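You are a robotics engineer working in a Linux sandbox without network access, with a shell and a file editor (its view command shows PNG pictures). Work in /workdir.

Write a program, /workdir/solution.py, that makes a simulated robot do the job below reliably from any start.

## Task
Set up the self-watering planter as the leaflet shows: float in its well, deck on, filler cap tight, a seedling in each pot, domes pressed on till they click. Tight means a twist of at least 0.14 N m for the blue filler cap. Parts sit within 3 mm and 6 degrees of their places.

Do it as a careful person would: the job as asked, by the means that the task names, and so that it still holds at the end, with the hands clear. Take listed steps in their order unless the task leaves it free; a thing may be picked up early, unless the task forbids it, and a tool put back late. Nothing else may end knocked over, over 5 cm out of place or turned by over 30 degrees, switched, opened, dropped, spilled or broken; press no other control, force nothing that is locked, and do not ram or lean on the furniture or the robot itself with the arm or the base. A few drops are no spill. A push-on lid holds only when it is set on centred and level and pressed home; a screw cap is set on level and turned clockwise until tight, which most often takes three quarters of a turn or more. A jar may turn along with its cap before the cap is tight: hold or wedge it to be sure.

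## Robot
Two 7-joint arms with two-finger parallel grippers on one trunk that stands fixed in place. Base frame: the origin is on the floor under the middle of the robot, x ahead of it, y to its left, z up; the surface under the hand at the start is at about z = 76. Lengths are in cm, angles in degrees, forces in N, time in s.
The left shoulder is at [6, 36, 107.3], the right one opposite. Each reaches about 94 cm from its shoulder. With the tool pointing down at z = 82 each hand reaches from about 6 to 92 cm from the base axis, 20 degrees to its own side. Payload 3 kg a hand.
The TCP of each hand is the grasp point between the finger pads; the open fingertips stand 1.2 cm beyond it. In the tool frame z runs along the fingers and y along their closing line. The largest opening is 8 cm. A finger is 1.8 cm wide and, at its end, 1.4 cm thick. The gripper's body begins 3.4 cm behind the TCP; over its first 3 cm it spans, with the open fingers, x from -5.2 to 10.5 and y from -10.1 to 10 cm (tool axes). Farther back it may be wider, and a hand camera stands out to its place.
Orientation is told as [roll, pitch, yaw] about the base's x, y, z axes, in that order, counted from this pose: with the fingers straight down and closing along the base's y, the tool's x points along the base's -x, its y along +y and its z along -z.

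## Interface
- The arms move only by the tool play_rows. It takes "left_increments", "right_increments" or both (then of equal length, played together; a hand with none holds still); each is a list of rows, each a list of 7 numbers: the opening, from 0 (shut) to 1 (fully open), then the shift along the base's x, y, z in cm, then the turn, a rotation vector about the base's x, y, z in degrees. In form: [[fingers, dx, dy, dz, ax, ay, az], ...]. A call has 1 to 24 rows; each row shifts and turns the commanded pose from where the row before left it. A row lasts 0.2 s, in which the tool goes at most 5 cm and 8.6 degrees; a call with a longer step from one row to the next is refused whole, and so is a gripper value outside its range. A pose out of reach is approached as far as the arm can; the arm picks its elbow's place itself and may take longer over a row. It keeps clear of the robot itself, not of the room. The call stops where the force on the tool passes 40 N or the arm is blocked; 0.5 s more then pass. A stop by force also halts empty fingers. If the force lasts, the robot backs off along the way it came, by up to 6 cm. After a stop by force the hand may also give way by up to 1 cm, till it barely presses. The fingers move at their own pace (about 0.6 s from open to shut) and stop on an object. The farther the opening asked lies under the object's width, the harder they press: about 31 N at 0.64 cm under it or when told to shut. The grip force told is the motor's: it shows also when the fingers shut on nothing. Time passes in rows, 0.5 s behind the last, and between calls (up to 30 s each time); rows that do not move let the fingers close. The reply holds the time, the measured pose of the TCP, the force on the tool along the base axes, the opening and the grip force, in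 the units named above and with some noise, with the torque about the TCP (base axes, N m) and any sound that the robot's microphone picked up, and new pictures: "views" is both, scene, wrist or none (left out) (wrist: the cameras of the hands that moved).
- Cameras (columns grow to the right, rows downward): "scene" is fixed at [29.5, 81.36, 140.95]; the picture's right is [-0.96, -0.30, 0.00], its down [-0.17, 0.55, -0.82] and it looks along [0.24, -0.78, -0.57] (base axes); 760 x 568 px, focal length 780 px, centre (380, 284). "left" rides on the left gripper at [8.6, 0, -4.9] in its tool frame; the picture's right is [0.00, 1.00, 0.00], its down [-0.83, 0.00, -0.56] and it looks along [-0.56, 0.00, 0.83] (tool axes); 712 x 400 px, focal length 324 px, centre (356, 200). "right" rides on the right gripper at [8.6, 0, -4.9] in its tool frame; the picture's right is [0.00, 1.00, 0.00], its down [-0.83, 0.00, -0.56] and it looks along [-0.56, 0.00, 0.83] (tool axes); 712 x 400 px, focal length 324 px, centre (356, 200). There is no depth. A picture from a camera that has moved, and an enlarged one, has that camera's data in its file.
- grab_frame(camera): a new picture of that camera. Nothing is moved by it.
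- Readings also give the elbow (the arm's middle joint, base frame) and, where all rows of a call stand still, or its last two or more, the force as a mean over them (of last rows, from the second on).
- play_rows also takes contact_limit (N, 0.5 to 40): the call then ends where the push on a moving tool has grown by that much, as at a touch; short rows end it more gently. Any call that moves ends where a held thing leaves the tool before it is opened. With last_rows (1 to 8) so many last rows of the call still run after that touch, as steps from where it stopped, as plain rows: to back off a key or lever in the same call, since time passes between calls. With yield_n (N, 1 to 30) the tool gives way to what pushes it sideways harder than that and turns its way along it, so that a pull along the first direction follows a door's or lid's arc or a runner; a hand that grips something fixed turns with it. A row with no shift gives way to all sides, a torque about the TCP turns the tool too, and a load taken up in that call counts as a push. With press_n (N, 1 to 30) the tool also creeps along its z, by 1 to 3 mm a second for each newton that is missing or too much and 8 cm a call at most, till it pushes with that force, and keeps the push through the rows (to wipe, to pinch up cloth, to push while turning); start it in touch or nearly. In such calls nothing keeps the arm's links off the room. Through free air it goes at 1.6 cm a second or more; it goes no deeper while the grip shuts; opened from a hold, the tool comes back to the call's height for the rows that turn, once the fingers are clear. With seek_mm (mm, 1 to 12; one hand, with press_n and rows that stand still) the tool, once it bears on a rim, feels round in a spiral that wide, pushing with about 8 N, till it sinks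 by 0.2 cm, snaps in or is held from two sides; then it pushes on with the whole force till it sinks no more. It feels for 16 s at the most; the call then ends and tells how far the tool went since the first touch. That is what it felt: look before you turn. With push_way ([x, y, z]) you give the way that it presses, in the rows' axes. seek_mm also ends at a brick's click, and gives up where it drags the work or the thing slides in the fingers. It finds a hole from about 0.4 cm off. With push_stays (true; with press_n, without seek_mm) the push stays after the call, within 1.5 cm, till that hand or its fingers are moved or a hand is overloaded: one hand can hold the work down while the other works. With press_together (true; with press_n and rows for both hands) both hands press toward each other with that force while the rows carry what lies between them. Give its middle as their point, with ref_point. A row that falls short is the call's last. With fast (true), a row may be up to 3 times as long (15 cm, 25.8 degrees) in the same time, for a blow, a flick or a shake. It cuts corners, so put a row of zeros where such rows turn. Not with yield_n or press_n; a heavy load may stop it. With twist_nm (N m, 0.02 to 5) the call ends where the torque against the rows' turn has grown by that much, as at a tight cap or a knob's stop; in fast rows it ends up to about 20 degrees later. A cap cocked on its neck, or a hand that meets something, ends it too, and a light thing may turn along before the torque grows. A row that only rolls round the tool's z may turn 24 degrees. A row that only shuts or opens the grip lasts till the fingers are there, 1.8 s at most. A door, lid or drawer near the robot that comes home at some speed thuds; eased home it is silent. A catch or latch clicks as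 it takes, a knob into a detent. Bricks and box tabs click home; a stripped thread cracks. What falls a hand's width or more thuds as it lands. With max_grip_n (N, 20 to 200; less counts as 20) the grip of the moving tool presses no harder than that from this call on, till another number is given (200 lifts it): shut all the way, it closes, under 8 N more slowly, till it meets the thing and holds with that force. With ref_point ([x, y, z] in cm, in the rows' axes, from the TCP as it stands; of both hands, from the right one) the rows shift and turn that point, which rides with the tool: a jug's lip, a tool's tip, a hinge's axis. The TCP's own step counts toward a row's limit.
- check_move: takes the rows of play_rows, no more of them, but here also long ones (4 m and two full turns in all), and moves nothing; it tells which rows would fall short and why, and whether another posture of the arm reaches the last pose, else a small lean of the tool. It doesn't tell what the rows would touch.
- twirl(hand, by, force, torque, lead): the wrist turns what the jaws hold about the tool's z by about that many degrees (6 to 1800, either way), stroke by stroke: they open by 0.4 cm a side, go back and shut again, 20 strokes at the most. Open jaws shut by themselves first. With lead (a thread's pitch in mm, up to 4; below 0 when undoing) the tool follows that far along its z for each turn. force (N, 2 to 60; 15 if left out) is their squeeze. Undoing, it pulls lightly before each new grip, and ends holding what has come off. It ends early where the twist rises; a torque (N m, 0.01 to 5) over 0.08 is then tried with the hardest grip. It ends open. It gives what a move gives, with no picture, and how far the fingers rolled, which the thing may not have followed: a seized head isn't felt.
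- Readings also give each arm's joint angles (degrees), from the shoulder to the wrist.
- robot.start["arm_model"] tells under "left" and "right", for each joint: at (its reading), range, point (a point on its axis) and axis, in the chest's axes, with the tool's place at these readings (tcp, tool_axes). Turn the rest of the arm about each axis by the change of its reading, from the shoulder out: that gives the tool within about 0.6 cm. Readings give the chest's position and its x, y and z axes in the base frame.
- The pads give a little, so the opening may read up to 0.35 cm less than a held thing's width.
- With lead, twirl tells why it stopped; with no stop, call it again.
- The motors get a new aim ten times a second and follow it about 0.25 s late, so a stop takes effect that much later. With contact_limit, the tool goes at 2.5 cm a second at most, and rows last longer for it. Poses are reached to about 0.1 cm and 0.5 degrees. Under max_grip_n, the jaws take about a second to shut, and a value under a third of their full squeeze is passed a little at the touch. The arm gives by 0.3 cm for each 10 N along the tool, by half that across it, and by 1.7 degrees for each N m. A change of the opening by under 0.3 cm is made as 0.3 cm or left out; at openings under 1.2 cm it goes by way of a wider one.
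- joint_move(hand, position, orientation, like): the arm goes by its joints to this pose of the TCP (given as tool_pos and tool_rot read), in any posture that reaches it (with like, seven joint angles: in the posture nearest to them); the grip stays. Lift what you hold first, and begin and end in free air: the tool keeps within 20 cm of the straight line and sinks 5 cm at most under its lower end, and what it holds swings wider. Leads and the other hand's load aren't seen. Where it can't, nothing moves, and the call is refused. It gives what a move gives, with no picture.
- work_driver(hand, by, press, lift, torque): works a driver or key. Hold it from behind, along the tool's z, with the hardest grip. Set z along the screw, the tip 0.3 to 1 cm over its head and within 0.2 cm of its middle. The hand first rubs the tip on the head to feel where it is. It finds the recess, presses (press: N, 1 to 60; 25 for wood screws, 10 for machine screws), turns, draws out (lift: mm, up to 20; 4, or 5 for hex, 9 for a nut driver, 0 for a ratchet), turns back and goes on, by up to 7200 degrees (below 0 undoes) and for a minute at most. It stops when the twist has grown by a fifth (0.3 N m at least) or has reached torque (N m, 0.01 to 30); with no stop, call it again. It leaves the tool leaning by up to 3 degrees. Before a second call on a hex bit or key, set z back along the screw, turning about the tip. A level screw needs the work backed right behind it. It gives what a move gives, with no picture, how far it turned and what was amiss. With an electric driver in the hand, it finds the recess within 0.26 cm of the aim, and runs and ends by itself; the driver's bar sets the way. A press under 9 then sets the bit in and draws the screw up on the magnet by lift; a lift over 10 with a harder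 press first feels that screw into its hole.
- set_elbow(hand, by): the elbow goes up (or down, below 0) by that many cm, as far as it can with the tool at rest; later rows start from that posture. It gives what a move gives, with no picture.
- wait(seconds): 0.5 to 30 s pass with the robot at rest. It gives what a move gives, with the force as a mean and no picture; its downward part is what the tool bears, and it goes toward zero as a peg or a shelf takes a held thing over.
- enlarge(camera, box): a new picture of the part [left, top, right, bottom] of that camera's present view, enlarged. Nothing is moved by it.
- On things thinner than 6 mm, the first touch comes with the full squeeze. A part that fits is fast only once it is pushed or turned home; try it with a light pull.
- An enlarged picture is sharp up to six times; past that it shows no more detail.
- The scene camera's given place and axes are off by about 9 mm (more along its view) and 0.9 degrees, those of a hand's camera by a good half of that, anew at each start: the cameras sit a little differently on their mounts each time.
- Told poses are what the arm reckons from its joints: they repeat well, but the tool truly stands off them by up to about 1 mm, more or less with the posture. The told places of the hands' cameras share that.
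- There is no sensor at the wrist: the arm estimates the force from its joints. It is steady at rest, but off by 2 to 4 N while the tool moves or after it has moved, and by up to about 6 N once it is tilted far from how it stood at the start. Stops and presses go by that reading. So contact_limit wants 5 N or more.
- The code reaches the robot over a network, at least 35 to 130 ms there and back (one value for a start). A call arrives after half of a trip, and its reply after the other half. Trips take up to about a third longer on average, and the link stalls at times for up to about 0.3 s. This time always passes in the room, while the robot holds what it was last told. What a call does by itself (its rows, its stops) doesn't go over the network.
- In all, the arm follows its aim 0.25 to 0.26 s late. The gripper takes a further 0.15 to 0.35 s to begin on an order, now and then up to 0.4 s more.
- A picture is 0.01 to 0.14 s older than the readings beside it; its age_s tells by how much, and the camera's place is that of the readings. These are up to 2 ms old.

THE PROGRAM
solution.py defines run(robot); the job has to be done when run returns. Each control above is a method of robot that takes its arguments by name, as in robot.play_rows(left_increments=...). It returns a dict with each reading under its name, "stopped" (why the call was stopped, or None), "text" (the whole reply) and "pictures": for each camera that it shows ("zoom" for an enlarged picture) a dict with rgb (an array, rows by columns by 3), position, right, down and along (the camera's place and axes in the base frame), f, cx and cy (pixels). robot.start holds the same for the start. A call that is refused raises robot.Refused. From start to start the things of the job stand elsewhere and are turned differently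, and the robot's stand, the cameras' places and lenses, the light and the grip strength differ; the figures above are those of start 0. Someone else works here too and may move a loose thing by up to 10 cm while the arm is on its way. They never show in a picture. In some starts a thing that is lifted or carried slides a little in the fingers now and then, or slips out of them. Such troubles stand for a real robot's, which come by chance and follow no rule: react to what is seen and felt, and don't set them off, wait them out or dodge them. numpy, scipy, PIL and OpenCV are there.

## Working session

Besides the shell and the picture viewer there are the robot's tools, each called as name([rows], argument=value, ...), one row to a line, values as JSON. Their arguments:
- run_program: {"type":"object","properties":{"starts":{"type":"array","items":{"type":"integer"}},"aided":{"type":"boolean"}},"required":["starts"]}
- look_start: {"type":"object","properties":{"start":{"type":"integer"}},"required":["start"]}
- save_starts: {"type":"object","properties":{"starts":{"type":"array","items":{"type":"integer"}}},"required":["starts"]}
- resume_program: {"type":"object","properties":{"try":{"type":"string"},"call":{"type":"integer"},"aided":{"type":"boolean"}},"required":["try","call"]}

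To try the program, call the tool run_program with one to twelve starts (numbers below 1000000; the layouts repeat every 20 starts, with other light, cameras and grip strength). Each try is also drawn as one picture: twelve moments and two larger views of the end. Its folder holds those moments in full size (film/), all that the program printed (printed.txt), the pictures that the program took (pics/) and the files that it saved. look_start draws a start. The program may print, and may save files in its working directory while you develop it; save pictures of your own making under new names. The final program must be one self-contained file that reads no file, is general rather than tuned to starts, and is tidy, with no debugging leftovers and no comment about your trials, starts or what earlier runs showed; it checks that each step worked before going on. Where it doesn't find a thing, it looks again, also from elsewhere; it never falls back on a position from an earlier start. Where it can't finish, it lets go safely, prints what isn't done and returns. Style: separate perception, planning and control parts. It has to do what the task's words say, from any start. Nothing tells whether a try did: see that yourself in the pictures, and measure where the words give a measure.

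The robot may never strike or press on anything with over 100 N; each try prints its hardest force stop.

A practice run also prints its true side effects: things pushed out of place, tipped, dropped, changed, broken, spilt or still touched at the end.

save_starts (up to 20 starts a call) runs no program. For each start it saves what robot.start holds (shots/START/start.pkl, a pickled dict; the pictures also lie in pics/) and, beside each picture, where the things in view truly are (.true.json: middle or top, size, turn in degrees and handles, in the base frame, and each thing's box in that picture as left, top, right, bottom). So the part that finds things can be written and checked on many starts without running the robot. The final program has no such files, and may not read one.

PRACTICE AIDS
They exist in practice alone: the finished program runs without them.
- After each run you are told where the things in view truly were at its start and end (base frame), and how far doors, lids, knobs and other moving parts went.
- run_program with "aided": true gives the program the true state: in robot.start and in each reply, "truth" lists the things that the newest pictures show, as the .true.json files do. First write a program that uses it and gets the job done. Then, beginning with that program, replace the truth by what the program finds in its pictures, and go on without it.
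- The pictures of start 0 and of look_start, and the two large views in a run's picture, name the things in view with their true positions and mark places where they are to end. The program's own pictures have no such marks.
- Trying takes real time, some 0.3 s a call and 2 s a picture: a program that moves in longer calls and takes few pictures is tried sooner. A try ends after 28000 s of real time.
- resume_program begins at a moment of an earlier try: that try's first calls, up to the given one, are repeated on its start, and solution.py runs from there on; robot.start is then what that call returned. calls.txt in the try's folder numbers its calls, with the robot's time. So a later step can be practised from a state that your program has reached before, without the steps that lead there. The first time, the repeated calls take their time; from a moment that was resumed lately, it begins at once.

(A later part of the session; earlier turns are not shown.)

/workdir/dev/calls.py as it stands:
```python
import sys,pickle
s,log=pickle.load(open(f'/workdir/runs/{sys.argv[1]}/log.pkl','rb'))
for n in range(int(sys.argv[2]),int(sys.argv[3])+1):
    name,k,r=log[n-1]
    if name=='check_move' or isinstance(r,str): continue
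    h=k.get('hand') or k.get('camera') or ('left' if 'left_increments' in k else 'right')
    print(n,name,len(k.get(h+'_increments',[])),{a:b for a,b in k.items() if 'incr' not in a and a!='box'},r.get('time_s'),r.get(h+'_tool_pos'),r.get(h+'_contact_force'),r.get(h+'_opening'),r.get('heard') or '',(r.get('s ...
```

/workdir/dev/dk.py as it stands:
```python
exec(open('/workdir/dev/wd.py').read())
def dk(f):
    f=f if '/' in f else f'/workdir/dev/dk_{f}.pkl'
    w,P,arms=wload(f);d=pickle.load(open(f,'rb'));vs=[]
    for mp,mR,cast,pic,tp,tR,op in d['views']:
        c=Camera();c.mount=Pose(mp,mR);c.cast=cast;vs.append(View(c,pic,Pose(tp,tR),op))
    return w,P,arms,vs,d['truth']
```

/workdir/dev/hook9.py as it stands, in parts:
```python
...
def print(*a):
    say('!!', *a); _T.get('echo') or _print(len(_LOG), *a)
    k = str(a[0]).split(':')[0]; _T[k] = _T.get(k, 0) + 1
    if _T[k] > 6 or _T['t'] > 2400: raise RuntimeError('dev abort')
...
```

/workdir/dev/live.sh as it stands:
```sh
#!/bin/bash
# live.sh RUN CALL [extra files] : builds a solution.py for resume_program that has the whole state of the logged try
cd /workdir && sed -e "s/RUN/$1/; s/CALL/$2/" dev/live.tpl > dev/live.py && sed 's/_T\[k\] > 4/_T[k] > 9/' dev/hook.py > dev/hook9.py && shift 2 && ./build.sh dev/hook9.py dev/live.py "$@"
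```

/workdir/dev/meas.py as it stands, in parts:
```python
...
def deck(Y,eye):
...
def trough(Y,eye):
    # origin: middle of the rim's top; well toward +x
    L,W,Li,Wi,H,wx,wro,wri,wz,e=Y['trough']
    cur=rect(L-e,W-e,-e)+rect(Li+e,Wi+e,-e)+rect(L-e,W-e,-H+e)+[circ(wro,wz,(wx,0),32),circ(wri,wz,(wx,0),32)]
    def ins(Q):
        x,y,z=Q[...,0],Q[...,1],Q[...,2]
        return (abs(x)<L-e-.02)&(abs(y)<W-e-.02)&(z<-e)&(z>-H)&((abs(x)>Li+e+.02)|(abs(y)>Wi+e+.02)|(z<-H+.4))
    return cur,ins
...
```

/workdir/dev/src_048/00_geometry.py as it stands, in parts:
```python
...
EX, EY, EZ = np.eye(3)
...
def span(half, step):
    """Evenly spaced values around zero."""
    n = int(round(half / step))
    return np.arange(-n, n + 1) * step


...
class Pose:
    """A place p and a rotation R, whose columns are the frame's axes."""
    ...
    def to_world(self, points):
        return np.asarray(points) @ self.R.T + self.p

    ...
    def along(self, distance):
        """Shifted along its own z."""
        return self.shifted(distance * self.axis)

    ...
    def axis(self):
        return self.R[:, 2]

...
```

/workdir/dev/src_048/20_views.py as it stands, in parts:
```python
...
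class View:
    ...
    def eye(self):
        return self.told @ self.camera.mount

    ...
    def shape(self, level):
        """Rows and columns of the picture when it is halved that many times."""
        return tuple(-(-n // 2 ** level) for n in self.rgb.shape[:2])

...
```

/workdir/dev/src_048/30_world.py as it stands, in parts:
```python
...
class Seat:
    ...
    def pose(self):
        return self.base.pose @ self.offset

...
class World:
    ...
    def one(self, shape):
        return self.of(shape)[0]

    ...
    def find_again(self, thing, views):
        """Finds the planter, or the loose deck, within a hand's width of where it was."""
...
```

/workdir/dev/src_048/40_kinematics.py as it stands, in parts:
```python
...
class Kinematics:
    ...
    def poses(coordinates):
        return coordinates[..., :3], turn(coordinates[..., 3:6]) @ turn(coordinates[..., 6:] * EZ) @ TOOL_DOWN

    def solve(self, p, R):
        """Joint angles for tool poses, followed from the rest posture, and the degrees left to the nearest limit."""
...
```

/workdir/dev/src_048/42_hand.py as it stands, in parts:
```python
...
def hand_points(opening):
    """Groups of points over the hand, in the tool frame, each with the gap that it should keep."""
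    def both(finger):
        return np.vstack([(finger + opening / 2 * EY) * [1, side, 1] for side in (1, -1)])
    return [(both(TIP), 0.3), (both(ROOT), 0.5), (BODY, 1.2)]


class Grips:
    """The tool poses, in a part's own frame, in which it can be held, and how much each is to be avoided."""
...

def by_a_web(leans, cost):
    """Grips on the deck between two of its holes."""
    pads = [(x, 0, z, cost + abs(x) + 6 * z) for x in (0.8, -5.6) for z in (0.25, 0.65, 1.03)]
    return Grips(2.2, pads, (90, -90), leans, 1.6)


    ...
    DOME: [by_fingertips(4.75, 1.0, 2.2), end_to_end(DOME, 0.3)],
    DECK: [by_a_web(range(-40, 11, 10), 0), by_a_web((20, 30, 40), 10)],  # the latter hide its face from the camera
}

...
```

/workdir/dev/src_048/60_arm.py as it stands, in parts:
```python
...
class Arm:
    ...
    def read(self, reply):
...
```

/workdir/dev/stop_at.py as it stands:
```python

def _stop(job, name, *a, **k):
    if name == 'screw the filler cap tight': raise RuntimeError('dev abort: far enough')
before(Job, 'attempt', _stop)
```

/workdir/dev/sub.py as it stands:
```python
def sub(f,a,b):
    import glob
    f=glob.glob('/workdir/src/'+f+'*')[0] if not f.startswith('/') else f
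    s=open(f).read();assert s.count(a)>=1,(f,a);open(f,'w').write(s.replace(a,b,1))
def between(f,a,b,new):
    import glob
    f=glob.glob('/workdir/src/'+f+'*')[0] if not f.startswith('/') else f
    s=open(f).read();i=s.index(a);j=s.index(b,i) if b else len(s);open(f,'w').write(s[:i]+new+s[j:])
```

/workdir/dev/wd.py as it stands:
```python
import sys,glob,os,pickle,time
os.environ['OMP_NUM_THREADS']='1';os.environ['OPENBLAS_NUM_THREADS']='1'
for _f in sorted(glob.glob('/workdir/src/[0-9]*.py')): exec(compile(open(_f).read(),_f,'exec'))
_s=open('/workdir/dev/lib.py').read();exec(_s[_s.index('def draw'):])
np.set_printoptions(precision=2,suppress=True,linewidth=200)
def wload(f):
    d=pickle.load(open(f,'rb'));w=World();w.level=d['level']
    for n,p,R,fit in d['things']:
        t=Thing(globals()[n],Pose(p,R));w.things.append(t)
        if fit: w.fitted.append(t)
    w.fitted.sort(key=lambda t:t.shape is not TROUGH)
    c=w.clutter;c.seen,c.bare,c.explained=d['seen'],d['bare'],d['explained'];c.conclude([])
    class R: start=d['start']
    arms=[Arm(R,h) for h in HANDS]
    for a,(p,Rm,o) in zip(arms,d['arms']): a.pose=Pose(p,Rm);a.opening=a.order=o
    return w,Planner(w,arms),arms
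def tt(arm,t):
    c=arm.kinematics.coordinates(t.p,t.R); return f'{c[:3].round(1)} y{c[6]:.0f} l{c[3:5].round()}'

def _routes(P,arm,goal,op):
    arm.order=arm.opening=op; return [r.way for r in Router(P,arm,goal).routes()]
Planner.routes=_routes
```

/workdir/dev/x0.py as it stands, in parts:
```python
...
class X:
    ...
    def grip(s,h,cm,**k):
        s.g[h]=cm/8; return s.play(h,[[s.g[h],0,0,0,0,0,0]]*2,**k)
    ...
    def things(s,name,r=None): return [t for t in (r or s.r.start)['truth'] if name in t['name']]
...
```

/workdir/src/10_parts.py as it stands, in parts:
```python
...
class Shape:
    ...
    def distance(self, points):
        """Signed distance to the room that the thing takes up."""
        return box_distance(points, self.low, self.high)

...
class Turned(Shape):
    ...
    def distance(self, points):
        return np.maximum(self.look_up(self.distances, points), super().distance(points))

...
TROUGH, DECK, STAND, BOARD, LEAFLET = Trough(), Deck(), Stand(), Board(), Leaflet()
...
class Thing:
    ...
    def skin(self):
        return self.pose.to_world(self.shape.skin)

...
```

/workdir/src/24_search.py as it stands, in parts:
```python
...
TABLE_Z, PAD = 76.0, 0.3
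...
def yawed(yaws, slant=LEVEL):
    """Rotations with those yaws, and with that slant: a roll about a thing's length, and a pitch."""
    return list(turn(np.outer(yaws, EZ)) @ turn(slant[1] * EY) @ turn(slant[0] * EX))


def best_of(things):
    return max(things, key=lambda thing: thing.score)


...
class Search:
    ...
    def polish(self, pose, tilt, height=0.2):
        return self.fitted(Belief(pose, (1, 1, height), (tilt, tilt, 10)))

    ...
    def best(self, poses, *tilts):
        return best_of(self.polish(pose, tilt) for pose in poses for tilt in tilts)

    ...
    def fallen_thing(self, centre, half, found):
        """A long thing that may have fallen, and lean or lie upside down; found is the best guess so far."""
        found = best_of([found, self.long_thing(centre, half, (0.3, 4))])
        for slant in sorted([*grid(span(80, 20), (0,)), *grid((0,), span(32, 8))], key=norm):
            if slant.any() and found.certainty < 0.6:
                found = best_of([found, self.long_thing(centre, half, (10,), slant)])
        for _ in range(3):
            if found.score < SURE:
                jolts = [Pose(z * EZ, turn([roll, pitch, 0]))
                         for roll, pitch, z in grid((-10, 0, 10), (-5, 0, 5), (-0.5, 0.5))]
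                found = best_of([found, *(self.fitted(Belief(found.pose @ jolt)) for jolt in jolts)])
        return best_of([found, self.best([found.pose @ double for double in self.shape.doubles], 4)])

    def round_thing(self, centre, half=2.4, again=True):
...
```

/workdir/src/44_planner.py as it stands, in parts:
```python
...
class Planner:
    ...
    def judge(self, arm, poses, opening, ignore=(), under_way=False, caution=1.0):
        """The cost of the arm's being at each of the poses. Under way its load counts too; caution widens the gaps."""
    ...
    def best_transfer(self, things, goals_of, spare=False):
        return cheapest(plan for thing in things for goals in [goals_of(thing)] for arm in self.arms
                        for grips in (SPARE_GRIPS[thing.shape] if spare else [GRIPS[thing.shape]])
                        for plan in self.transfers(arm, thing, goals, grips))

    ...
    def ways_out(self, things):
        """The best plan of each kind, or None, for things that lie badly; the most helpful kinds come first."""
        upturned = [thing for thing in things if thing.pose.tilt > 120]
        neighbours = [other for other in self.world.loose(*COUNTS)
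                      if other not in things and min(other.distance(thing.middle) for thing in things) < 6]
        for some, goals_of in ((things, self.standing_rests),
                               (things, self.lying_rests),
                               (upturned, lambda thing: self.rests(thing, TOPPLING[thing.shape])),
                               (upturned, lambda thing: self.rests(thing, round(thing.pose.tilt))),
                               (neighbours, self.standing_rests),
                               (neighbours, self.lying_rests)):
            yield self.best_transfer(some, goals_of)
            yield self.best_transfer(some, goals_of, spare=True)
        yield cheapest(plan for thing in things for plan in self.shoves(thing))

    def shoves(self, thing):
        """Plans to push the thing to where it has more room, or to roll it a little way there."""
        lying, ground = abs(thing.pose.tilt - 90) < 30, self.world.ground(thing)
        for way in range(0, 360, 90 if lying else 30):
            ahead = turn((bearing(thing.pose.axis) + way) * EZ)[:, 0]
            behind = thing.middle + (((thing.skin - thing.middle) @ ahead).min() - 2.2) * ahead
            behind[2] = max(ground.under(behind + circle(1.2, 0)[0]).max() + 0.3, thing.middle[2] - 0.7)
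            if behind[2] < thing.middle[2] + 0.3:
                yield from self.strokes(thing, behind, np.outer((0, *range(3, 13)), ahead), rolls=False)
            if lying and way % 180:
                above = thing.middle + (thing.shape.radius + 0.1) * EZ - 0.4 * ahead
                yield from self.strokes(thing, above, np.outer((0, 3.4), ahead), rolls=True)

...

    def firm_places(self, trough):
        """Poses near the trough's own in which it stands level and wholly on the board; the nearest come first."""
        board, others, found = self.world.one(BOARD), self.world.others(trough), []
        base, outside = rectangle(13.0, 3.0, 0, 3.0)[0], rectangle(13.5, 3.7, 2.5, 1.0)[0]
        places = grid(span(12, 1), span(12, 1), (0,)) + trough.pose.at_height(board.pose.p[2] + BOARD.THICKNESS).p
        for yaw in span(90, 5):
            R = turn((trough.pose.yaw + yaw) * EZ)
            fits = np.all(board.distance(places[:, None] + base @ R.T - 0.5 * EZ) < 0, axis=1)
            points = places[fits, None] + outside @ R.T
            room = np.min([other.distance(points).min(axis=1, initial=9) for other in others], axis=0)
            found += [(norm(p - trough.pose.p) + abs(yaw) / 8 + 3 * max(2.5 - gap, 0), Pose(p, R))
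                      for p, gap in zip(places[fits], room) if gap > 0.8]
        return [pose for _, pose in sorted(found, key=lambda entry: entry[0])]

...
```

```bash
cd /workdir && python - <<'E'
exec(open('/workdir/dev/sub.py').read())
sub('24','''        return best_of([found, self.best([found.pose @ double for double in self.shape.doubles], 4)])
''','''        doubles = [self.polish(found.pose @ double, 4) for double in self.shape.doubles]
        return max(found, *doubles, key=lambda thing: thing.score + 0.022 * thing.pose.axis[2])
''')
sub('42','''def by_a_web(leans, cost):
    """Grips on the deck between two of its holes."""
    pads = [(x, 0, z, cost + abs(x) + 6 * z) for x in (0.8, -5.6) for z in (0.25, 0.65, 1.03)]
    return Grips(2.2, pads, (90, -90), leans, 1.6)
''','''def by_a_web(leans, cost=0, width=2.2, frame=Pose()):
    """Grips on the deck between two of its holes. Fingers that lean far meet the holes' rims wider apart."""
    pads = [(x, 0, z, cost + abs(x) + 6 * z) for x in (0.8, -5.6) for z in (0.25, 0.65, 1.03)]
    return Grips(width, pads, (90, -90), leans, 1.6, frame=frame)
''')
sub('42','''    DECK: [by_a_web(range(-40, 11, 10), 0), by_a_web((20, 30, 40), 10)],  # the latter hide its face from the camera
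''','''    DECK: [by_a_web(range(-40, 11, 10)), by_a_web((20, 30, 40), 10),  # the latter hide its face from the camera
           by_a_web(span(30, 10), frame=DECK.doubles[0]), by_a_web((-50, -45, -40, 40, 45, 50), 0, 3.1, DECK.doubles[0])],
''')
sub('44','''    def firm_places(self''','''    def rests_across_trough(self, roll, deck):
        """Poses in which the deck, rolled by that much either way, bears on both long walls of the trough."""
        plate = deck.shape.skin[deck.shape.skin[:, 2] <= DECK.THICKNESS]
        return [self.world.one(TROUGH).pose @ Pose([x, 0, TROUGH.HEIGHT - (plate @ R[2]).min()], R)
                for x in (-7, -4, -1, 2) for way in (1, -1) for R in yawed((90, -90), (way * roll, 0))]

    def firm_places(self''')
sub('44','''    def shoves(self''','''    def turn_over(self, deck):
        """A plan to leave the deck on an edge from which it tips face up, or else upside down but with room around."""
        plans = (self.best_transfer([deck], partial(self.rests_across_trough, roll), True) for roll in (40, 70, 180))
        return next(filter(None, plans), None)

    def shoves(self''')
sub('70','''spare=True)
''','''spare=True)
                detour = None if direct else self.planner.turn_over(things[0])
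''')
E
cat > dev/t93.py <<'E'
exec(open('/workdir/dev/dk.py').read())
for f in sys.argv[1:]:
    w,P,arms,vs,tr=dk(f);d=w.one(DECK);w.find_again(d,vs);print(f)
    for k in range(3):
        t0=time.time();p=P.turn_over(d)
        if not p: print('none');break
        print(f'  {p.arm.hand} pick {p.pick_cost:.1f} cost {p.cost:.1f} w{p.grips.width}',p.grip.along(PAD).p,tt(p.arm,d.pose@p.grip),'->',tt(p.arm,p.goal@p.grip),f'tilt {d.pose.tilt:.0f}>{p.goal.tilt:.0f} {time.time()-t0:.0f}s',p.grip.to_world(p.arm.eye.p))
        d.pose=p.goal
        if d.pose.tilt<90: break
E
python dev/t93.py 049_start0_164 049_start12_190 049_start14_217 049_start9_183; cat src/40_kinematics.py | sed -n 1,99p
```

```text
049_start0_164
  left pick 8.1 cost 14.3 w2.2 [ 0.8  -0.   -0.53] [60.4  4.2 79.7] y8 l[-1.  0.] -> [50.5  9.  84.3] y-90 l[0. 0.] tilt 179>180 1s [ 0.88  8.51 -5.77]
  left pick 8.9 cost 15.0 w2.2 [ 0.8  -0.   -0.53] [50.5  9.  84.3] y-90 l[0. 0.] -> [50.5  9.  84.3] y-90 l[0. 0.] tilt 180>180 1s [ 0.88  8.51 -5.77]
  left pick 8.9 cost 15.0 w2.2 [ 0.8  -0.   -0.53] [50.5  9.  84.3] y-90 l[0. 0.] -> [50.5  9.  84.3] y-90 l[0. 0.] tilt 180>180 1s [ 0.88  8.51 -5.77]
049_start12_190
  left pick 7.9 cost 14.0 w2.2 [ 0.8  -0.   -0.53] [74.4  4.1 79.8] y3 l[-2. -1.] -> [64.3  8.9 84.2] y-92 l[-0. -0.] tilt 178>180 1s [ 0.89  8.5  -5.78]
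  left pick 8.9 cost 15.1 w2.2 [ 0.8  -0.   -0.53] [64.3  8.9 84.2] y-92 l[-0. -0.] -> [64.3  8.9 84.2] y-92 l[-0. -0.] tilt 180>180 0s [ 0.89  8.5  -5.78]
  left pick 8.9 cost 15.1 w2.2 [ 0.8  -0.   -0.53] [64.3  8.9 84.2] y-92 l[-0. -0.] -> [64.3  8.9 84.2] y-92 l[-0. -0.] tilt 180>180 0s [ 0.89  8.5  -5.78]
049_start14_217
none
049_start9_183
none
# ======================================================================================================
# Planning: the arm's reach
# ======================================================================================================

# Balls on the tool's axis (z, radius), and in the bent forearm (back from the wrist, inward, radius).
WRIST_BALLS = np.array([(-12, 4.8), (-16, 4.8), (-20, 4.8), (-25, 4.8)])
FOREARM_BALLS = np.array([(0, -1, 5.5), (0, 7, 5.2), (7, 9, 4.2), (13, 8, 4.5), (19, 4.5, 5.5),
                          (26, 0, 6), (33, 0, 6.5)])
BALL_RADII = np.r_[WRIST_BALLS[:, -1], FOREARM_BALLS[:, -1]]
# The same, and balls around the hand and from the shoulder to the elbow.
BULK_RADII = np.r_[BALL_RADII, 9, 12, 9, 7, 7]


class Kinematics:
    """One arm's joints, from the model that the robot tells. Works on many poses at once."""

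    def __init__(self, hand, start):
        model = start["arm_model"][hand]
        chest = Pose(start["chest position"], np.array(start["chest axes"]).T)
        self.side = SIDE[hand]
        self.rest = np.array(model["at"])
        self.limits = np.array(model["range"])
        self.points = chest.to_world(model["point"])
        self.axes = unit(np.array(model["axis"]) @ chest.R.T)
        self.tool = chest @ Pose(model["tcp"], Rotation.from_matrix(np.array(model["tool_axes"]).T).as_matrix())

    def forward(self, q):
        """TCP places and rotations, and the joints' points and axes, for joint angles (n, 7)."""
        R, t = np.tile(np.eye(3), (len(q), 1, 1)), np.zeros((len(q), 3))
        points, axes = [], []
        for j in range(7):
            points.append(R @ self.points[j] + t)
            axes.append(R @ self.axes[j])
            R = R @ turn((q[:, j:j + 1] - self.rest[j]) * self.axes[j])
            t = points[-1] - R @ self.points[j]
        return R @ self.tool.p + t, R @ self.tool.R, np.stack(points, 1), np.stack(axes, 1)

    def balls(self, q):
        """The centres of the balls that fill the wrist and the forearm, for joint angles (n, 7)."""
        p, R, points, axes = self.forward(q)
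        wrist = p[:, None] + WRIST_BALLS[:, :1] * R[:, None, :, 2]
        back, inward = FOREARM_BALLS[:, :1], FOREARM_BALLS[:, 1:2]
        forearm = points[:, 5:6] + self.side * (back * axes[:, 4:5] - inward * axes[:, 5:6])
        return np.concatenate([wrist, forearm], axis=1)

    def bulk(self, q):
        """The centres of the balls that hold the whole arm."""
        p, R, points, _ = self.forward(q)
        upper_arm = np.linspace(points[:, 1], points[:, 3], 4, axis=1)
        return np.concatenate([self.balls(q), (p - 7 * R[..., 2])[:, None], upper_arm], axis=1)

    def coordinates(self, p, R):
        """Tool poses as rows of place, swing from straight down, and yaw counted within the wrist's range."""
        lean = swing(-EZ, R[..., 2])
        level = turn(-lean) @ R
        yaw = bearing(-level[..., 0])
        middle = bearing(p - self.points[0]) + self.side * self.limits[6].mean()
        return np.concatenate([p, lean, (middle + wrap(yaw - middle))[..., None]], axis=-1)

    @staticmethod
    def poses(coordinates):
        return coordinates[..., :3], turn(coordinates[..., 3:6]) @ turn(coordinates[..., 6:] * EZ) @ TOOL_DOWN

    def solve(self, p, R):
        """Joint angles for tool poses, followed from the rest posture, and the degrees left to the nearest limit."""
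        q = np.tile(self.rest, (len(p), 1))
        first, last = self.coordinates(self.tool.p, self.tool.R), self.coordinates(p, R)
        for share in np.r_[np.linspace(0, 1, 15)[1:], np.ones(5)]:
            aim_p, aim_R = self.poses(first + share * (last - first))
            now_p, now_R, points, axes = self.forward(q)
            miss = np.c_[(aim_p - now_p) / 30, np.radians(turn_vector(aim_R @ now_R.transpose(0, 2, 1)))]
            J = np.concatenate([np.cross(axes, now_p[:, None] - points) / 30, axes], axis=2)
            step = J @ np.linalg.solve(J.transpose(0, 2, 1) @ J + 2e-3 * np.eye(6), miss[..., None])
            q = q + np.degrees(np.clip(step[..., 0], -0.6, 0.6))
        room = np.minimum(q - self.limits[:, 0], self.limits[:, 1] - q).min(axis=1)
        room = np.minimum.reduce([room, q[:, 3] - 38, 125 - abs(q[:, 4]), q[:, 5] + 5])
        return q, np.where(norm(miss) < 0.01, room, -90.0)

    def joints(self, pose):
        return self.solve(pose.p[None], pose.R[None])[0][0]

    def reaches(self, pose, room=4.0):
        return self.solve(pose.p[None], pose.R[None])[1][0] > room

    def halfway(self, a, b):
        return Pose(*self.poses((self.coordinates(a.p, a.R) + self.coordinates(b.p, b.R)) / 2))

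    def between(self, a, b, step, turn_step, eased=False):
        """The tool poses after a, up to b, no farther apart than the given steps; eased, they start and end slowly."""
        first, last = self.coordinates(a.p, a.R), self.coordinates(b.p, b.R)
        change = last - first
        turning = norm([norm(change[3:6]), change[6]]) * (1 + 0.3 * (norm(change[3:6]) > 5))
        for n in itertools.count(1):
            sizes = np.minimum(0.3 * np.minimum(np.arange(1, n + 1), np.arange(n, 0, -1)), 1) if eased else np.ones(n)
            if sizes.sum() >= max(norm(change[:3]) / step, turning / turn_step):
                shares = np.cumsum(sizes) / sizes.sum()
                return [Pose(p, R) for p, R in zip(*self.poses(first + shares[:, None] * change))]
```

```bash
cd /workdir && cat > dev/t94.py <<'E'
exec(open('/workdir/dev/dk.py').read())
def why(w,arm,t,op,ig=()):
    o=[]
    for (pts,wn),nm in zip(hand_points(op),('tip','root','body')):
        q=t.to_world(pts);g=min((x.distance(q).min(),x.name) for x in w.things if x not in ig);o.append(f'{nm} {g[0]:.2f} {g[1][:6]}')
    return ' '.join(o)+f' room {arm.kinematics.solve(t.p[None],t.R[None])[1][0]:.0f}'
if __name__=='__main__' and len(sys.argv)==1:
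  for f in ('049_start14_217','049_start9_183'):
    w,P,arms,vs,tr=dk(f);d=w.one(DECK);w.find_again(d,vs);print(f)
    g=by_a_web((0,),frame=DECK.doubles[0])
    for p in g.poses: t=d.pose@p;print(p.along(PAD).p,tt(arms[1],t),why(w,arms[1],t,g.opening),P.judge(arms[1],[t],g.opening))
  d.pose=P.rests_across_trough(180,d)[4]
  g=by_a_web((-50,-40,40,50),0,3.1,DECK.doubles[0])
  for p in g.poses[:16]: t=d.pose@p;print(p.along(PAD).p,tt(arms[1],t),why(w,arms[1],t,g.opening),[P.judge(a,[t],g.opening).round(1)[0] for a in arms])
E
python dev/t94.py
```

```text
049_start14_217
[ 0.8  -0.    0.25] [59.8 -2.9 78.9] y180 l[  3. -12.] tip -0.12 deck's root 0.65 deck body -0.22 trough room 25 [inf]
[ 0.8  -0.    0.25] [59.8 -2.9 78.9] y-0 l[  3. -12.] tip -0.12 deck's root 0.65 deck body 0.11 trough room 22 [inf]
[ 0.8  -0.   -0.15] [59.8 -2.9 79.3] y180 l[  3. -12.] tip -0.09 deck's root 1.05 deck body -0.13 trough room 25 [inf]
[ 0.8  -0.   -0.15] [59.8 -2.9 79.3] y-0 l[  3. -12.] tip -0.09 deck's root 1.05 deck body 0.03 trough room 22 [inf]
[ 0.8  -0.   -0.53] [59.7 -2.9 79.6] y180 l[  3. -12.] tip 0.27 deck's root 1.43 deck body 0.15 trough room 25 [inf]
[ 0.8  -0.   -0.53] [59.7 -2.9 79.6] y-0 l[  3. -12.] tip 0.27 deck's root 1.43 deck body 0.17 trough room 22 [inf]
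[-5.6  -0.    0.25] [59.8 -9.2 78.5] y180 l[  3. -12.] tip -0.25 deck's root 0.64 deck's body -0.12 trough room 20 [inf]
[-5.6  -0.    0.25] [59.8 -9.2 78.5] y-0 l[  3. -12.] tip -0.25 deck's root 0.64 deck's body -0.41 trough room 17 [inf]
[-5.6  -0.   -0.15] [59.8 -9.3 78.9] y180 l[  3. -12.] tip -0.25 deck's root 1.03 deck's body 0.01 trough room 20 [inf]
[-5.6  -0.   -0.15] [59.8 -9.3 78.9] y-0 l[  3. -12.] tip -0.25 deck's root 1.03 deck's body -0.37 trough room 18 [inf]
[-5.6  -0.   -0.53] [59.7 -9.3 79.3] y180 l[  3. -12.] tip -0.26 deck's root 1.41 deck's body -0.06 trough room 20 [inf]
[-5.6  -0.   -0.53] [59.7 -9.3 79.3] y-0 l[  3. -12.] tip -0.26 deck's root 1.41 deck's body -0.34 trough room 18 [inf]
049_start9_183
[ 0.8  -0.    0.25] [63.7 -1.7 78.9] y8 l[ -2. -12.] tip 0.36 work b root 0.65 deck body -0.36 trough room 31 [inf]
[ 0.8  -0.    0.25] [63.7 -1.7 78.9] y188 l[ -2. -12.] tip 0.36 work b root 0.65 deck body -0.09 trough room 35 [inf]
[ 0.8  -0.   -0.15] [63.6 -1.7 79.3] y8 l[ -2. -12.] tip 0.52 deck root 1.05 deck body -0.40 trough room 31 [inf]
[ 0.8  -0.   -0.15] [63.6 -1.7 79.3] y188 l[ -2. -12.] tip 0.52 deck root 1.05 deck body -0.01 trough room 35 [inf]
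[ 0.8  -0.   -0.53] [63.5 -1.6 79.6] y8 l[ -2. -12.] tip 0.52 deck root 1.43 deck body -0.43 trough room 32 [inf]
[ 0.8  -0.   -0.53] [63.5 -1.6 79.6] y188 l[ -2. -12.] tip 0.52 deck root 1.43 deck body 0.36 trough room 36 [inf]
[-5.6  -0.    0.25] [62.8  4.7 78.5] y8 l[ -2. -12.] tip -0.00 work b root 0.65 deck body -0.35 trough room 36 [inf]
[-5.6  -0.    0.25] [62.8  4.7 78.5] y188 l[ -2. -12.] tip -0.00 work b root 0.65 deck body -0.16 trough room 40 [inf]
[-5.6  -0.   -0.15] [62.7  4.7 78.9] y8 l[ -2. -12.] tip 0.39 work b root 1.05 deck body -0.20 trough room 36 [inf]
[-5.6  -0.   -0.15] [62.7  4.7 78.9] y188 l[ -2. -12.] tip 0.39 work b root 1.05 deck body 0.02 trough room 40 [inf]
[-5.6  -0.   -0.53] [62.7  4.7 79.3] y8 l[ -2. -12.] tip 0.52 deck root 1.43 deck body -0.28 trough room 36 [inf]
[-5.6  -0.   -0.53] [62.7  4.7 79.3] y188 l[ -2. -12.] tip 0.52 deck root 1.43 deck body 0.22 trough room 41 [inf]
[0.8  0.   0.25] [55.8  2.7 83.2] y91 l[-50.  -0.] tip -0.35 trough root -0.03 deck body 0.10 trough room 30 [np.float64(inf), np.float64(inf)]
[0.8  0.   0.25] [55.8  2.7 83.3] y91 l[-40.  -0.] tip -0.35 trough root 0.26 trough body 0.58 trough room 40 [np.float64(inf), np.float64(inf)]
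[0.8  0.   0.25] [55.8  2.3 83.3] y91 l[40.  1.] tip -0.35 trough root 0.26 trough body -0.12 float room 26 [np.float64(inf), np.float64(inf)]
[0.8  0.   0.25] [55.8  2.2 83.2] y91 l[50.  1.] tip -0.35 trough root -0.03 deck body -0.01 trough room 35 [np.float64(inf), np.float64(inf)]
[0.8  0.   0.25] [55.8  2.2 83.2] y-89 l[50.  1.] tip -0.35 trough root -0.03 deck body 0.10 trough room 38 [np.float64(inf), np.float64(inf)]
[0.8  0.   0.25] [55.8  2.3 83.3] y-89 l[40.  1.] tip -0.35 trough root 0.26 trough body 0.58 trough room 31 [np.float64(inf), np.float64(inf)]
[0.8  0.   0.25] [55.8  2.7 83.3] y-89 l[-40.  -0.] tip -0.35 trough root 0.26 trough body -0.12 trough room -28 [np.float64(inf), np.float64(inf)]
[0.8  0.   0.25] [55.8  2.7 83.2] y-89 l[-50.  -0.] tip -0.35 trough root -0.03 deck body -0.18 trough room -28 [np.float64(inf), np.float64(inf)]
[ 0.8  -0.   -0.15] [55.8  2.7 83.6] y91 l[-50.  -0.] tip -0.09 trough root 0.37 deck body 0.28 trough room 30 [np.float64(inf), np.float64(inf)]
[ 0.8  -0.   -0.15] [55.8  2.7 83.7] y91 l[-40.  -0.] tip -0.09 trough root 0.48 deck body 0.98 trough room 40 [np.float64(inf), np.float64(inf)]
[ 0.8  -0.   -0.15] [55.8  2.3 83.7] y91 l[40.  1.] tip -0.09 trough root 0.48 deck body -0.05 float room 27 [np.float64(inf), np.float64(inf)]
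[ 0.8  -0.   -0.15] [55.8  2.2 83.6] y91 l[50.  1.] tip -0.09 trough root 0.37 deck body -0.01 trough room 35 [np.float64(inf), np.float64(inf)]
[ 0.8  -0.   -0.15] [55.8  2.2 83.6] y-89 l[50.  1.] tip -0.09 trough root 0.37 deck body 0.28 trough room 38 [np.float64(inf), np.float64(inf)]
[ 0.8  -0.   -0.15] [55.8  2.3 83.7] y-89 l[40.  1.] tip -0.09 trough root 0.48 deck body 0.98 trough room 31 [np.float64(inf), np.float64(inf)]
[ 0.8  -0.   -0.15] [55.8  2.7 83.7] y-89 l[-40.  -0.] tip -0.09 trough root 0.48 deck body -0.07 trough room -28 [np.float64(inf), np.float64(inf)]
[ 0.8  -0.   -0.15] [55.8  2.7 83.6] y-89 l[-50.  -0.] tip -0.09 trough root 0.37 deck body -0.18 trough room -28 [np.float64(inf), np.float64(inf)]
```

```bash
cd /workdir && python - <<'E'
exec(open('/workdir/dev/sub.py').read())
sub('44','''        """Poses in which the deck, rolled by that much either way, bears on both long walls of the trough."""
        plate = deck.shape.skin[deck.shape.skin[:, 2] <= DECK.THICKNESS]
        return [self.world.one(TROUGH).pose @ Pose([x, 0, TROUGH.HEIGHT - (plate @ R[2]).min()], R)
''','''        """Poses in which the deck, so rolled either way, bears on the trough's long walls, one under its middle web."""
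        plate, trough = deck.shape.skin[deck.shape.skin[:, 2] <= DECK.THICKNESS], self.world.one(TROUGH)
        return [trough.pose @ Pose([x, 0, TROUGH.HEIGHT - (plate @ R[2]).min()], R) @ Pose(-3.6 * EX)
''')
E
python dev/t93.py 049_start0_164 049_start12_190 049_start14_217 049_start9_183
```

```text
049_start0_164
  left pick 4.1 cost 7.8 w2.2 [ 0.8  -0.    0.25] [60.4  4.2 78.9] y8 l[-1.  0.] -> [54.1  9.  83.5] y-90 l[0. 0.] tilt 179>180 1s [ 0.88  8.51 -4.99]
  right pick 18.0 cost 30.6 w3.1 [-5.6  -0.   -0.15] [60.5  8.8 83.7] y-90 l[50.  0.] -> [42.1  2.6 86. ] y90 l[60.  0.] tilt 180>70 1s [ -5.57   1.5  -10.24]
049_start12_190
  left pick 4.0 cost 7.7 w2.2 [0.8  0.   0.25] [74.4  4.1 79. ] y3 l[-2. -1.] -> [68.  11.8 83.4] y-92 l[-0. -0.] tilt 178>180 1s [ 0.89  8.5  -5.  ]
  right pick 15.8 cost 27.5 w3.1 [-5.6   0.   -0.15] [74.4 11.4 83.7] y-92 l[50. -2.] -> [55.7  2.8 85.9] y88 l[60. -2.] tilt 180>70 1s [ -5.62   1.45 -10.25]
049_start14_217
  right pick 8.6 cost 12.4 w2.2 [ 0.8  -0.   -0.53] [59.7 -2.9 79.6] y0 l[ 3. -2.] -> [ 48.5 -13.   84.2] y-85 l[10.  0.] tilt 168>180 1s [ 0.8  -7.62 -7.32]
  right pick 14.8 cost 26.0 w3.1 [-5.6   0.   -0.15] [ 42.1 -13.3  83.6] y94 l[-50.  -4.] -> [41.7 -7.9 85.8] y95 l[60.  5.] tilt 180>70 1s [ -5.6    1.47 -10.24]
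049_start9_183
  left pick 18.9 cost 34.7 w3.1 [-5.6   0.   -0.15] [63.   4.7 78.9] y7 l[-7. 33.] -> [64.2 -0.  85.7] y-89 l[-65.  -1.] tilt 168>70 1s [-5.55  2.3  -9.87]
```

```bash
cd /workdir && python dev/mkdeck.py 4:0.35,0.5 6:0.5,0.6 14:0.65,0.5 9:0.5 16:0.7 12:0.6 0:0.7 && dev/live.sh 049_start0 149 dev/fault.py dev/stop_at.py && sed -i 's/_T\[k\] > 9/_T[k] > 5/' solution.py && sed -n 147,150p runs/049_start0/calls.txt
```

```text
147 223.2 s play_rows
148 225.2 s wait
149 225.3 s grab_frame
150 225.4 s check_move
```

resume_program(try="049_start0", call=149, aided=true)

```text
start 0: the program ran to its end; ended at 558 s after 178 calls; force stops 0; side effects: none; picture: runs/050_start0/film.png
truly, at the start (base frame, cm): white planter trough middle [51.3, 5.0, 80.0], turned -90.0 degrees; cork float middle [71.0, -14.3, 78.8], turned -167.0 degrees; green planter deck middle [62.3, 5.0, 79.3], turned -90.0 degrees; small clay pot middle [48.1, 32.7, 79.1], turned -141.0 degrees; basil seedling plug middle [48.1, 22.5, 80.4], turned -80.0 degrees; small clay pot middle [55.4, 33.2, 79.1], turned -166.0 degrees; basil seedling plug middle [56.5, 24.0, 80.4], turned -90.0 degrees; small clay pot middle [63.7, 31.2, 79.1], turned -90.0 degrees; basil seedling plug middle [62.3, 25.2, 80.4], turned 123.0 degrees; clear dome middle [49.3, -21.2, 79.4], turned -90.0 degrees; clear dome middle [63.6, -13.0, 79.4], turned 180.0 degrees; clear dome middle [56.2, -14.0, 79.4], turned 150.0 degrees; blue filler cap middle [70.7, -23.1, 76.7], turned -70.0 degrees; coffee pot middle [57.0, -36.3, 80.5], turned 90.0 degrees; potting work board middle [56.5, 5.0, 77.1], turned -90.0 degrees; planter leaflet middle [76.4, 25.6, 89.3], turned -90.0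 degrees
truly, at the end (base frame, cm): white planter trough middle [51.3, 5.0, 80.0], turned -90.0 degrees; cork float middle [51.2, -5.3, 80.7], turned -32.0 degrees; green planter deck middle [54.8, 9.2, 82.3], turned 180.0 degrees; small clay pot middle [48.1, 32.7, 79.1], turned -141.0 degrees; basil seedling plug middle [48.1, 22.5, 80.4], turned -80.0 degrees; small clay pot middle [55.4, 33.2, 79.1], turned -166.0 degrees; basil seedling plug middle [56.5, 24.0, 80.4], turned -90.0 degrees; small clay pot middle [63.7, 31.2, 79.1], turned -90.0 degrees; basil seedling plug middle [62.3, 25.2, 80.4], turned 123.0 degrees; clear dome middle [49.3, -21.2, 79.4], turned -90.0 degrees; clear dome middle [63.6, -13.0, 79.4], turned 180.0 degrees; clear dome middle [56.2, -14.0, 79.4], turned 150.0 degrees; blue filler cap middle [70.7, -23.1, 76.7], turned -70.0 degrees; potting work board middle [56.5, 5.0, 77.1], turned -90.0 degrees; planter leaflet middle [76.4, 25.6, 89.3], turned -90.0 degrees; soda bottle middle [82.0, -16.0, 85.7], turned 90.0 degrees
truly, parts that move: lighter trigger slides from 0 (shut) to 3 (open) mm: -0 at the start, -0 to -0 on the way, -0 at the end; music box lid turns from 0 (shut) to 100 (open) degrees: -0 at the start, -0 to -0 on the way, -0 at the end; soda stand head slides from 0 (shut) to 150 (open) mm: 0 at the start, 0 to 0 on the way, 0 at the end; coffee mill crank turns from 0 (shut) to 360 (open) degrees: 0 at the start, 0 to 0 on the way, 0 at the end
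149 To put the deck on: the deck was dropped on purpose.
205 To put the deck on: the fingers did not shut on the deck as they should.
237 To put the deck on: the fingers did not shut on the deck as they should.
266 To put the deck on: the fingers did not shut on the deck as they should.
296 To put the deck on: the fingers did not shut on the deck as they should.
326 To put the deck on: the fingers did not shut on the deck as they should.
dev abort
calls 326 pictures 86 sim 558 real 407 cpu 132
```

```bash
cd /workdir && sed -n '/LIVE/,$p' runs/050_start0/trace.txt | cut -c1-190 | head -32; python dev/calls.py 050_start0 200 206; python dev/calls.py 050_start0 235 237;  python dev/calls.py 050_start0 264 266; python dev/calls.py 050_start0 294 296; grep take runs/050_start0/trace.txt | tail -5
```

```text
  225 149 LIVE
  275 164   found again deck s0.77 m0.76 n96 [60.23  4.96 77.8 ] -82  err[-0.07  0.06 -0.1 ] tilt 178.6/178 yaw0.3
  275 164 take left deck w2.2 cost 7.8 [60.3  4.2 78.9] y8 l[-1.  0.] -> [54.9  9.  83.4] tilt 179>180
  293 168   refit deck 1 s0.82 m0.84 n1 [60.29  4.94 77.86] t178  err[-0.01  0.04 -0.04] tilt 178.4/178 yaw0.2
  298 171   refit deck 1 s0.78 m0.84 n1 [60.3   4.91 77.88] t178  err[-0.    0.01 -0.02] tilt 178.4/178 yaw0.2
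  298 171   refit deck 2 s0.84 m0.86 n1 [60.29  4.92 77.88] t178  err[-0.01  0.02 -0.02] tilt 178.4/178 yaw0.2
  314 181   held deck m0.76 slid [ 0.05 -0.01  0.01] [ 0.17 -0.01 -0.15]  err[ 0.02  0.06 -0.03] tilt 179.6/180 yaw-0.2
  320 185   lowered left 0.01 off [0.01 0.01 0.01] F [ 0.3 -0.9  0.3] op 2.14 dq 3
  324 188   refit deck 1 s0.80 m0.82 n2 [54.9   9.06 82.31] t180  err[0.   0.06 0.01] tilt 179.8/180 yaw-0.2
  324 188 take right deck w3.1 cost 30.7 [60.5  8.8 83.7] y-90 l[50. -0.] -> [47.7  3.  85.8] tilt 180>70
  336 195   refit deck 1 s0.84 m0.88 n1 [54.88  9.05 82.32] t180  err[-0.02  0.05  0.02] tilt 179.6/180 yaw-0.0
  340 198   refit deck 1 s0.77 m0.84 n1 [54.89  9.05 82.36] t180  err[-0.01  0.05  0.06] tilt 179.6/180 yaw-0.1
  340 198   refit deck 2 s0.85 m0.88 n1 [54.88  9.05 82.34] t180  err[-0.02  0.05  0.04] tilt 179.6/180 yaw-0.1
  350 205 !! To put the deck on: the fingers did not shut on the deck as they should.
  374 222   found again deck s0.79 m0.78 n33 [54.81  9.2  82.3 ] 180  err[-0.09  0.1  -0.  ] tilt 179.8/180 yaw-0.3
  374 222 take left deck w3.1 cost 30.6 [60.4  8.9 83.7] y-90 l[50. -0.] -> [54.9  6.  85.8] tilt 180>70
  389 227   refit deck 1 s0.83 m0.87 n1 [54.84  9.14 82.35] t180  err[-0.06  0.04  0.05] tilt 179.5/180 yaw-0.2
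  393 230   refit deck 1 s0.76 m0.84 n1 [54.87  9.15 82.37] t179  err[-0.03  0.05  0.07] tilt 179.3/180 yaw-0.2
  393 230   refit deck 2 s0.85 m0.88 n1 [54.85  9.14 82.36] t180  err[-0.05  0.04  0.06] tilt 179.5/180 yaw-0.2
  403 237 !! To put the deck on: the fingers did not shut on the deck as they should.
  424 252   found again deck s0.78 m0.78 n33 [54.77  9.17 82.3 ] -180  err[-0.03  0.07 -0.  ] tilt 179.8/180 yaw0.3
  424 252 take left deck w3.1 cost 31.3 [60.4  9.4 83.7] y90 l[-45.  -0.] -> [47.7  6.  85.8] tilt 180>70
  436 256   refit deck 1 s0.82 m0.87 n1 [54.78  9.12 82.34] t180  err[-0.02  0.02  0.04] tilt 179.8/180 yaw0.2
  441 259   refit deck 1 s0.78 m0.83 n1 [54.8   9.08 82.34] t180  err[ 0.   -0.02  0.04] tilt 179.8/180 yaw0.2
  441 259   refit deck 2 s0.84 m0.87 n1 [54.79  9.1  82.34] t180  err[-0.01  0.    0.04] tilt 179.8/180 yaw0.2
  451 266 !! To put the deck on: the fingers did not shut on the deck as they should.
  474 280   found again deck s0.79 m0.78 n33 [54.76  9.15 82.3 ] -180  err[-0.04  0.05 -0.  ] tilt 179.9/180 yaw0.1
  474 280 take right deck w3.1 cost 46.3 [60.4  8.9 83.7] y-90 l[45.  0.] -> [47.7  3.  85.8] tilt 180>70
  492 286   refit deck 1 s0.84 m0.89 n1 [54.73  9.12 82.34] t179  err[-0.07  0.02  0.04] tilt 179.1/180 yaw0.1
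  497 289   refit deck 1 s0.77 m0.84 n1 [54.77  9.12 82.33] t180  err[-0.03  0.02  0.03] tilt 179.8/180 yaw0.2
  497 289   refit deck 2 s0.86 m0.90 n1 [54.75  9.12 82.34] t179  err[-0.05  0.02  0.04] tilt 179.4/180 yaw0.2
  507 296 !! To put the deck on: the fingers did not shut on the deck as they should.
200 play_rows 9 {'contact_limit': 8} 343.8 [60.55, 8.8, 83.69] [1.0, -0.1, 1.7] 4.73  
201 play_rows 2 {} 344.8 [60.49, 8.77, 83.73] [1.4, 0.4, 1.1] 4.73  
202 play_rows 2 {} 345.8 [60.49, 8.77, 83.73] [1.3, 0.3, 1.1] 4.73  
203 play_rows 2 {} 346.8 [60.44, 8.88, 83.76] [1.4, -0.1, 0.9] 4.73  
204 play_rows 2 {'max_grip_n': 20} 348.9 [60.47, 8.87, 83.8] [1.5, 0.2, 3.6] 2.14  
205 play_rows 2 {'max_grip_n': 20} 350.3 [60.44, 8.84, 83.75] [1.4, 0.0, 1.2] 4.75  
235 play_rows 2 {} 400.1 [60.46, 8.86, 83.69] [3.1, 0.6, 0.9] 4.73  
236 play_rows 2 {'max_grip_n': 20} 402.0 [60.46, 8.85, 83.74] [3.6, 1.2, 1.0] 2.14  
237 play_rows 2 {'max_grip_n': 20} 403.4 [60.46, 8.85, 83.74] [3.2, 1.0, 0.7] 4.73  
264 play_rows 2 {} 447.4 [60.41, 9.32, 83.73] [-0.1, -1.2, -0.8] 4.73  
265 play_rows 2 {'max_grip_n': 20} 449.8 [60.42, 9.33, 83.73] [-0.2, -1.5, -0.6] 2.11  
266 play_rows 2 {'max_grip_n': 20} 451.1 [60.42, 9.33, 83.73] [-0.3, -1.4, -0.5] 4.73  
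294 play_rows 2 {} 503.5 [60.37, 8.93, 83.76] [0.2, 0.8, 2.6] 4.75  
295 play_rows 2 {'max_grip_n': 20} 505.7 [60.39, 8.91, 83.81] [0.3, 1.1, 2.5] 2.14  
296 play_rows 2 {'max_grip_n': 20} 507.1 [60.38, 8.89, 83.83] [0.1, 0.8, 2.6] 4.73  
  532 312 take left deck w3.1 cost 47.5 [60.3  9.5 83.7] y90 l[-50.  -0.] -> [47.7 12.  85.9] tilt 180>70
    arm = self.take_for(seat)
  File "solution.py", line 2471, in take_for
    self.handler.take(detour)
  File "solution.py", line 2269, in take
```

```bash
cd /workdir && python - <<'E'
exec(open('/workdir/dev/sub.py').read())
sub('42','''def by_a_web(leans, cost=0, width=2.2, frame=Pose()):
    """Grips on the deck between two of its holes. Fingers that lean far meet the holes' rims wider apart."""''','''def by_a_web(leans, cost=0, frame=Pose()):
    """Grips on the deck between two of its holes."""''')
sub('42','Grips(width, pads, (90, -90), leans, 1.6, frame=frame)','Grips(2.2, pads, (90, -90), leans, 1.6, frame=frame)')
sub('42','''by_a_web(span(30, 10), frame=DECK.doubles[0]), by_a_web((-50, -45, -40, 40, 45, 50), 0, 3.1, DECK.doubles[0])],''','''by_a_web(span(55, 5), frame=DECK.doubles[0])],  # from its underside''')
E
python dev/t93.py 049_start0_164 049_start12_190 049_start14_217 049_start9_183;  dev/live.sh 050_start0 188 dev/fault.py dev/stop_at.py && sed -i 's/_T\[k\] > 9/_T[k] > 4/' solution.py && sed -n 186,190p runs/050_start0/calls.txt
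```

```text
049_start0_164
  left pick 4.1 cost 7.8 w2.2 [ 0.8  -0.    0.25] [60.4  4.2 78.9] y8 l[-1.  0.] -> [54.1  9.  83.5] y-90 l[0. 0.] tilt 179>180 1s [ 0.88  8.51 -4.99]
  right pick 19.2 cost 31.8 w2.2 [-5.6  -0.   -0.15] [60.5  8.8 83.7] y-90 l[50.  0.] -> [42.1  2.6 86. ] y90 l[60.  0.] tilt 180>70 1s [ -5.57   1.5  -10.24]
049_start12_190
  left pick 4.0 cost 7.7 w2.2 [0.8  0.   0.25] [74.4  4.1 79. ] y3 l[-2. -1.] -> [68.  11.8 83.4] y-92 l[-0. -0.] tilt 178>180 1s [ 0.89  8.5  -5.  ]
  right pick 17.0 cost 28.7 w2.2 [-5.6   0.   -0.15] [74.4 11.4 83.7] y-92 l[50. -2.] -> [55.7  2.8 85.9] y88 l[60. -2.] tilt 180>70 1s [ -5.62   1.45 -10.25]
049_start14_217
  right pick 8.6 cost 12.4 w2.2 [ 0.8  -0.   -0.53] [59.7 -2.9 79.6] y0 l[ 3. -2.] -> [ 48.5 -13.   84.2] y-85 l[10.  0.] tilt 168>180 1s [ 0.8  -7.62 -7.32]
  right pick 17.0 cost 27.0 w2.2 [-5.6   0.   -0.15] [ 42.2 -13.7  83.6] y-85 l[55.  4.] -> [60.3 -9.4 85.9] y95 l[55.  4.] tilt 180>70 1s [ -5.6   -0.59 -10.33]
049_start9_183
  left pick 19.2 cost 35.5 w2.2 [-5.6   0.   -0.53] [62.9  4.7 79.2] y7 l[-7. 33.] -> [64.2  0.3 85.6] y-89 l[-65.  -1.] tilt 168>70 1s [ -5.55   2.3  -10.25]
186 320.1 s play_rows
187 321.3 s play_rows
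188 323.7 s play_rows
189 323.7 s enlarge
190 325.1 s check_move
```

resume_program(try="050_start0", call=189, aided=true)

```text
start 0: the program ran to its end; ended at 563 s after 115 calls; force stops 0; side effects: none; picture: runs/051_start0/film.png
truly, at the start (base frame, cm): white planter trough middle [51.3, 5.0, 80.0], turned -90.0 degrees; cork float middle [71.0, -14.3, 78.8], turned -167.0 degrees; green planter deck middle [62.3, 5.0, 79.3], turned -90.0 degrees; small clay pot middle [48.1, 32.7, 79.1], turned -141.0 degrees; basil seedling plug middle [48.1, 22.5, 80.4], turned -80.0 degrees; small clay pot middle [55.4, 33.2, 79.1], turned -166.0 degrees; basil seedling plug middle [56.5, 24.0, 80.4], turned -90.0 degrees; small clay pot middle [63.7, 31.2, 79.1], turned -90.0 degrees; basil seedling plug middle [62.3, 25.2, 80.4], turned 123.0 degrees; clear dome middle [49.3, -21.2, 79.4], turned -90.0 degrees; clear dome middle [63.6, -13.0, 79.4], turned 180.0 degrees; clear dome middle [56.2, -14.0, 79.4], turned 150.0 degrees; blue filler cap middle [70.7, -23.1, 76.7], turned -70.0 degrees; coffee pot middle [57.0, -36.3, 80.5], turned 90.0 degrees; potting work board middle [56.5, 5.0, 77.1], turned -90.0 degrees; planter leaflet middle [76.4, 25.6, 89.3], turned -90.0 degrees
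truly, at the end (base frame, cm): white planter trough middle [51.3, 5.0, 80.0], turned -90.0 degrees; cork float middle [51.2, -5.3, 80.7], turned -32.0 degrees; green planter deck middle [51.3, 5.0, 83.4], turned -90.0 degrees; small clay pot middle [48.1, 32.7, 79.1], turned -141.0 degrees; basil seedling plug middle [48.1, 22.5, 80.4], turned -80.0 degrees; small clay pot middle [55.4, 33.2, 79.1], turned -166.0 degrees; basil seedling plug middle [56.5, 24.0, 80.4], turned -90.0 degrees; small clay pot middle [63.7, 31.2, 79.1], turned -90.0 degrees; basil seedling plug middle [62.3, 25.2, 80.4], turned 123.0 degrees; clear dome middle [49.3, -21.2, 79.4], turned -90.0 degrees; clear dome middle [63.6, -13.0, 79.4], turned 180.0 degrees; clear dome middle [56.2, -14.0, 79.4], turned 150.0 degrees; blue filler cap middle [70.7, -23.1, 76.7], turned -70.0 degrees; potting work board middle [56.5, 5.0, 77.1], turned -90.0 degrees; planter leaflet middle [76.4, 25.6, 89.3], turned -90.0 degrees; soda bottle middle [82.0, -16.0, 85.7], turned 90.0 degrees
truly, parts that move: music box lid turns from 0 (shut) to 100 (open) degrees: -0 at the start, -0 to -0 on the way, -0 at the end; soda stand head slides from 0 (shut) to 150 (open) mm: 0 at the start, 0 to 0 on the way, 0 at the end
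149 To put the deck on: the deck was dropped on purpose.
216 To put the deck on: the deck is no longer as it was seen.
256 To put the deck on: the deck is no longer as it was seen.
dev abort: far enough
calls 302 pictures 79 sim 563 real 314 cpu 122
```

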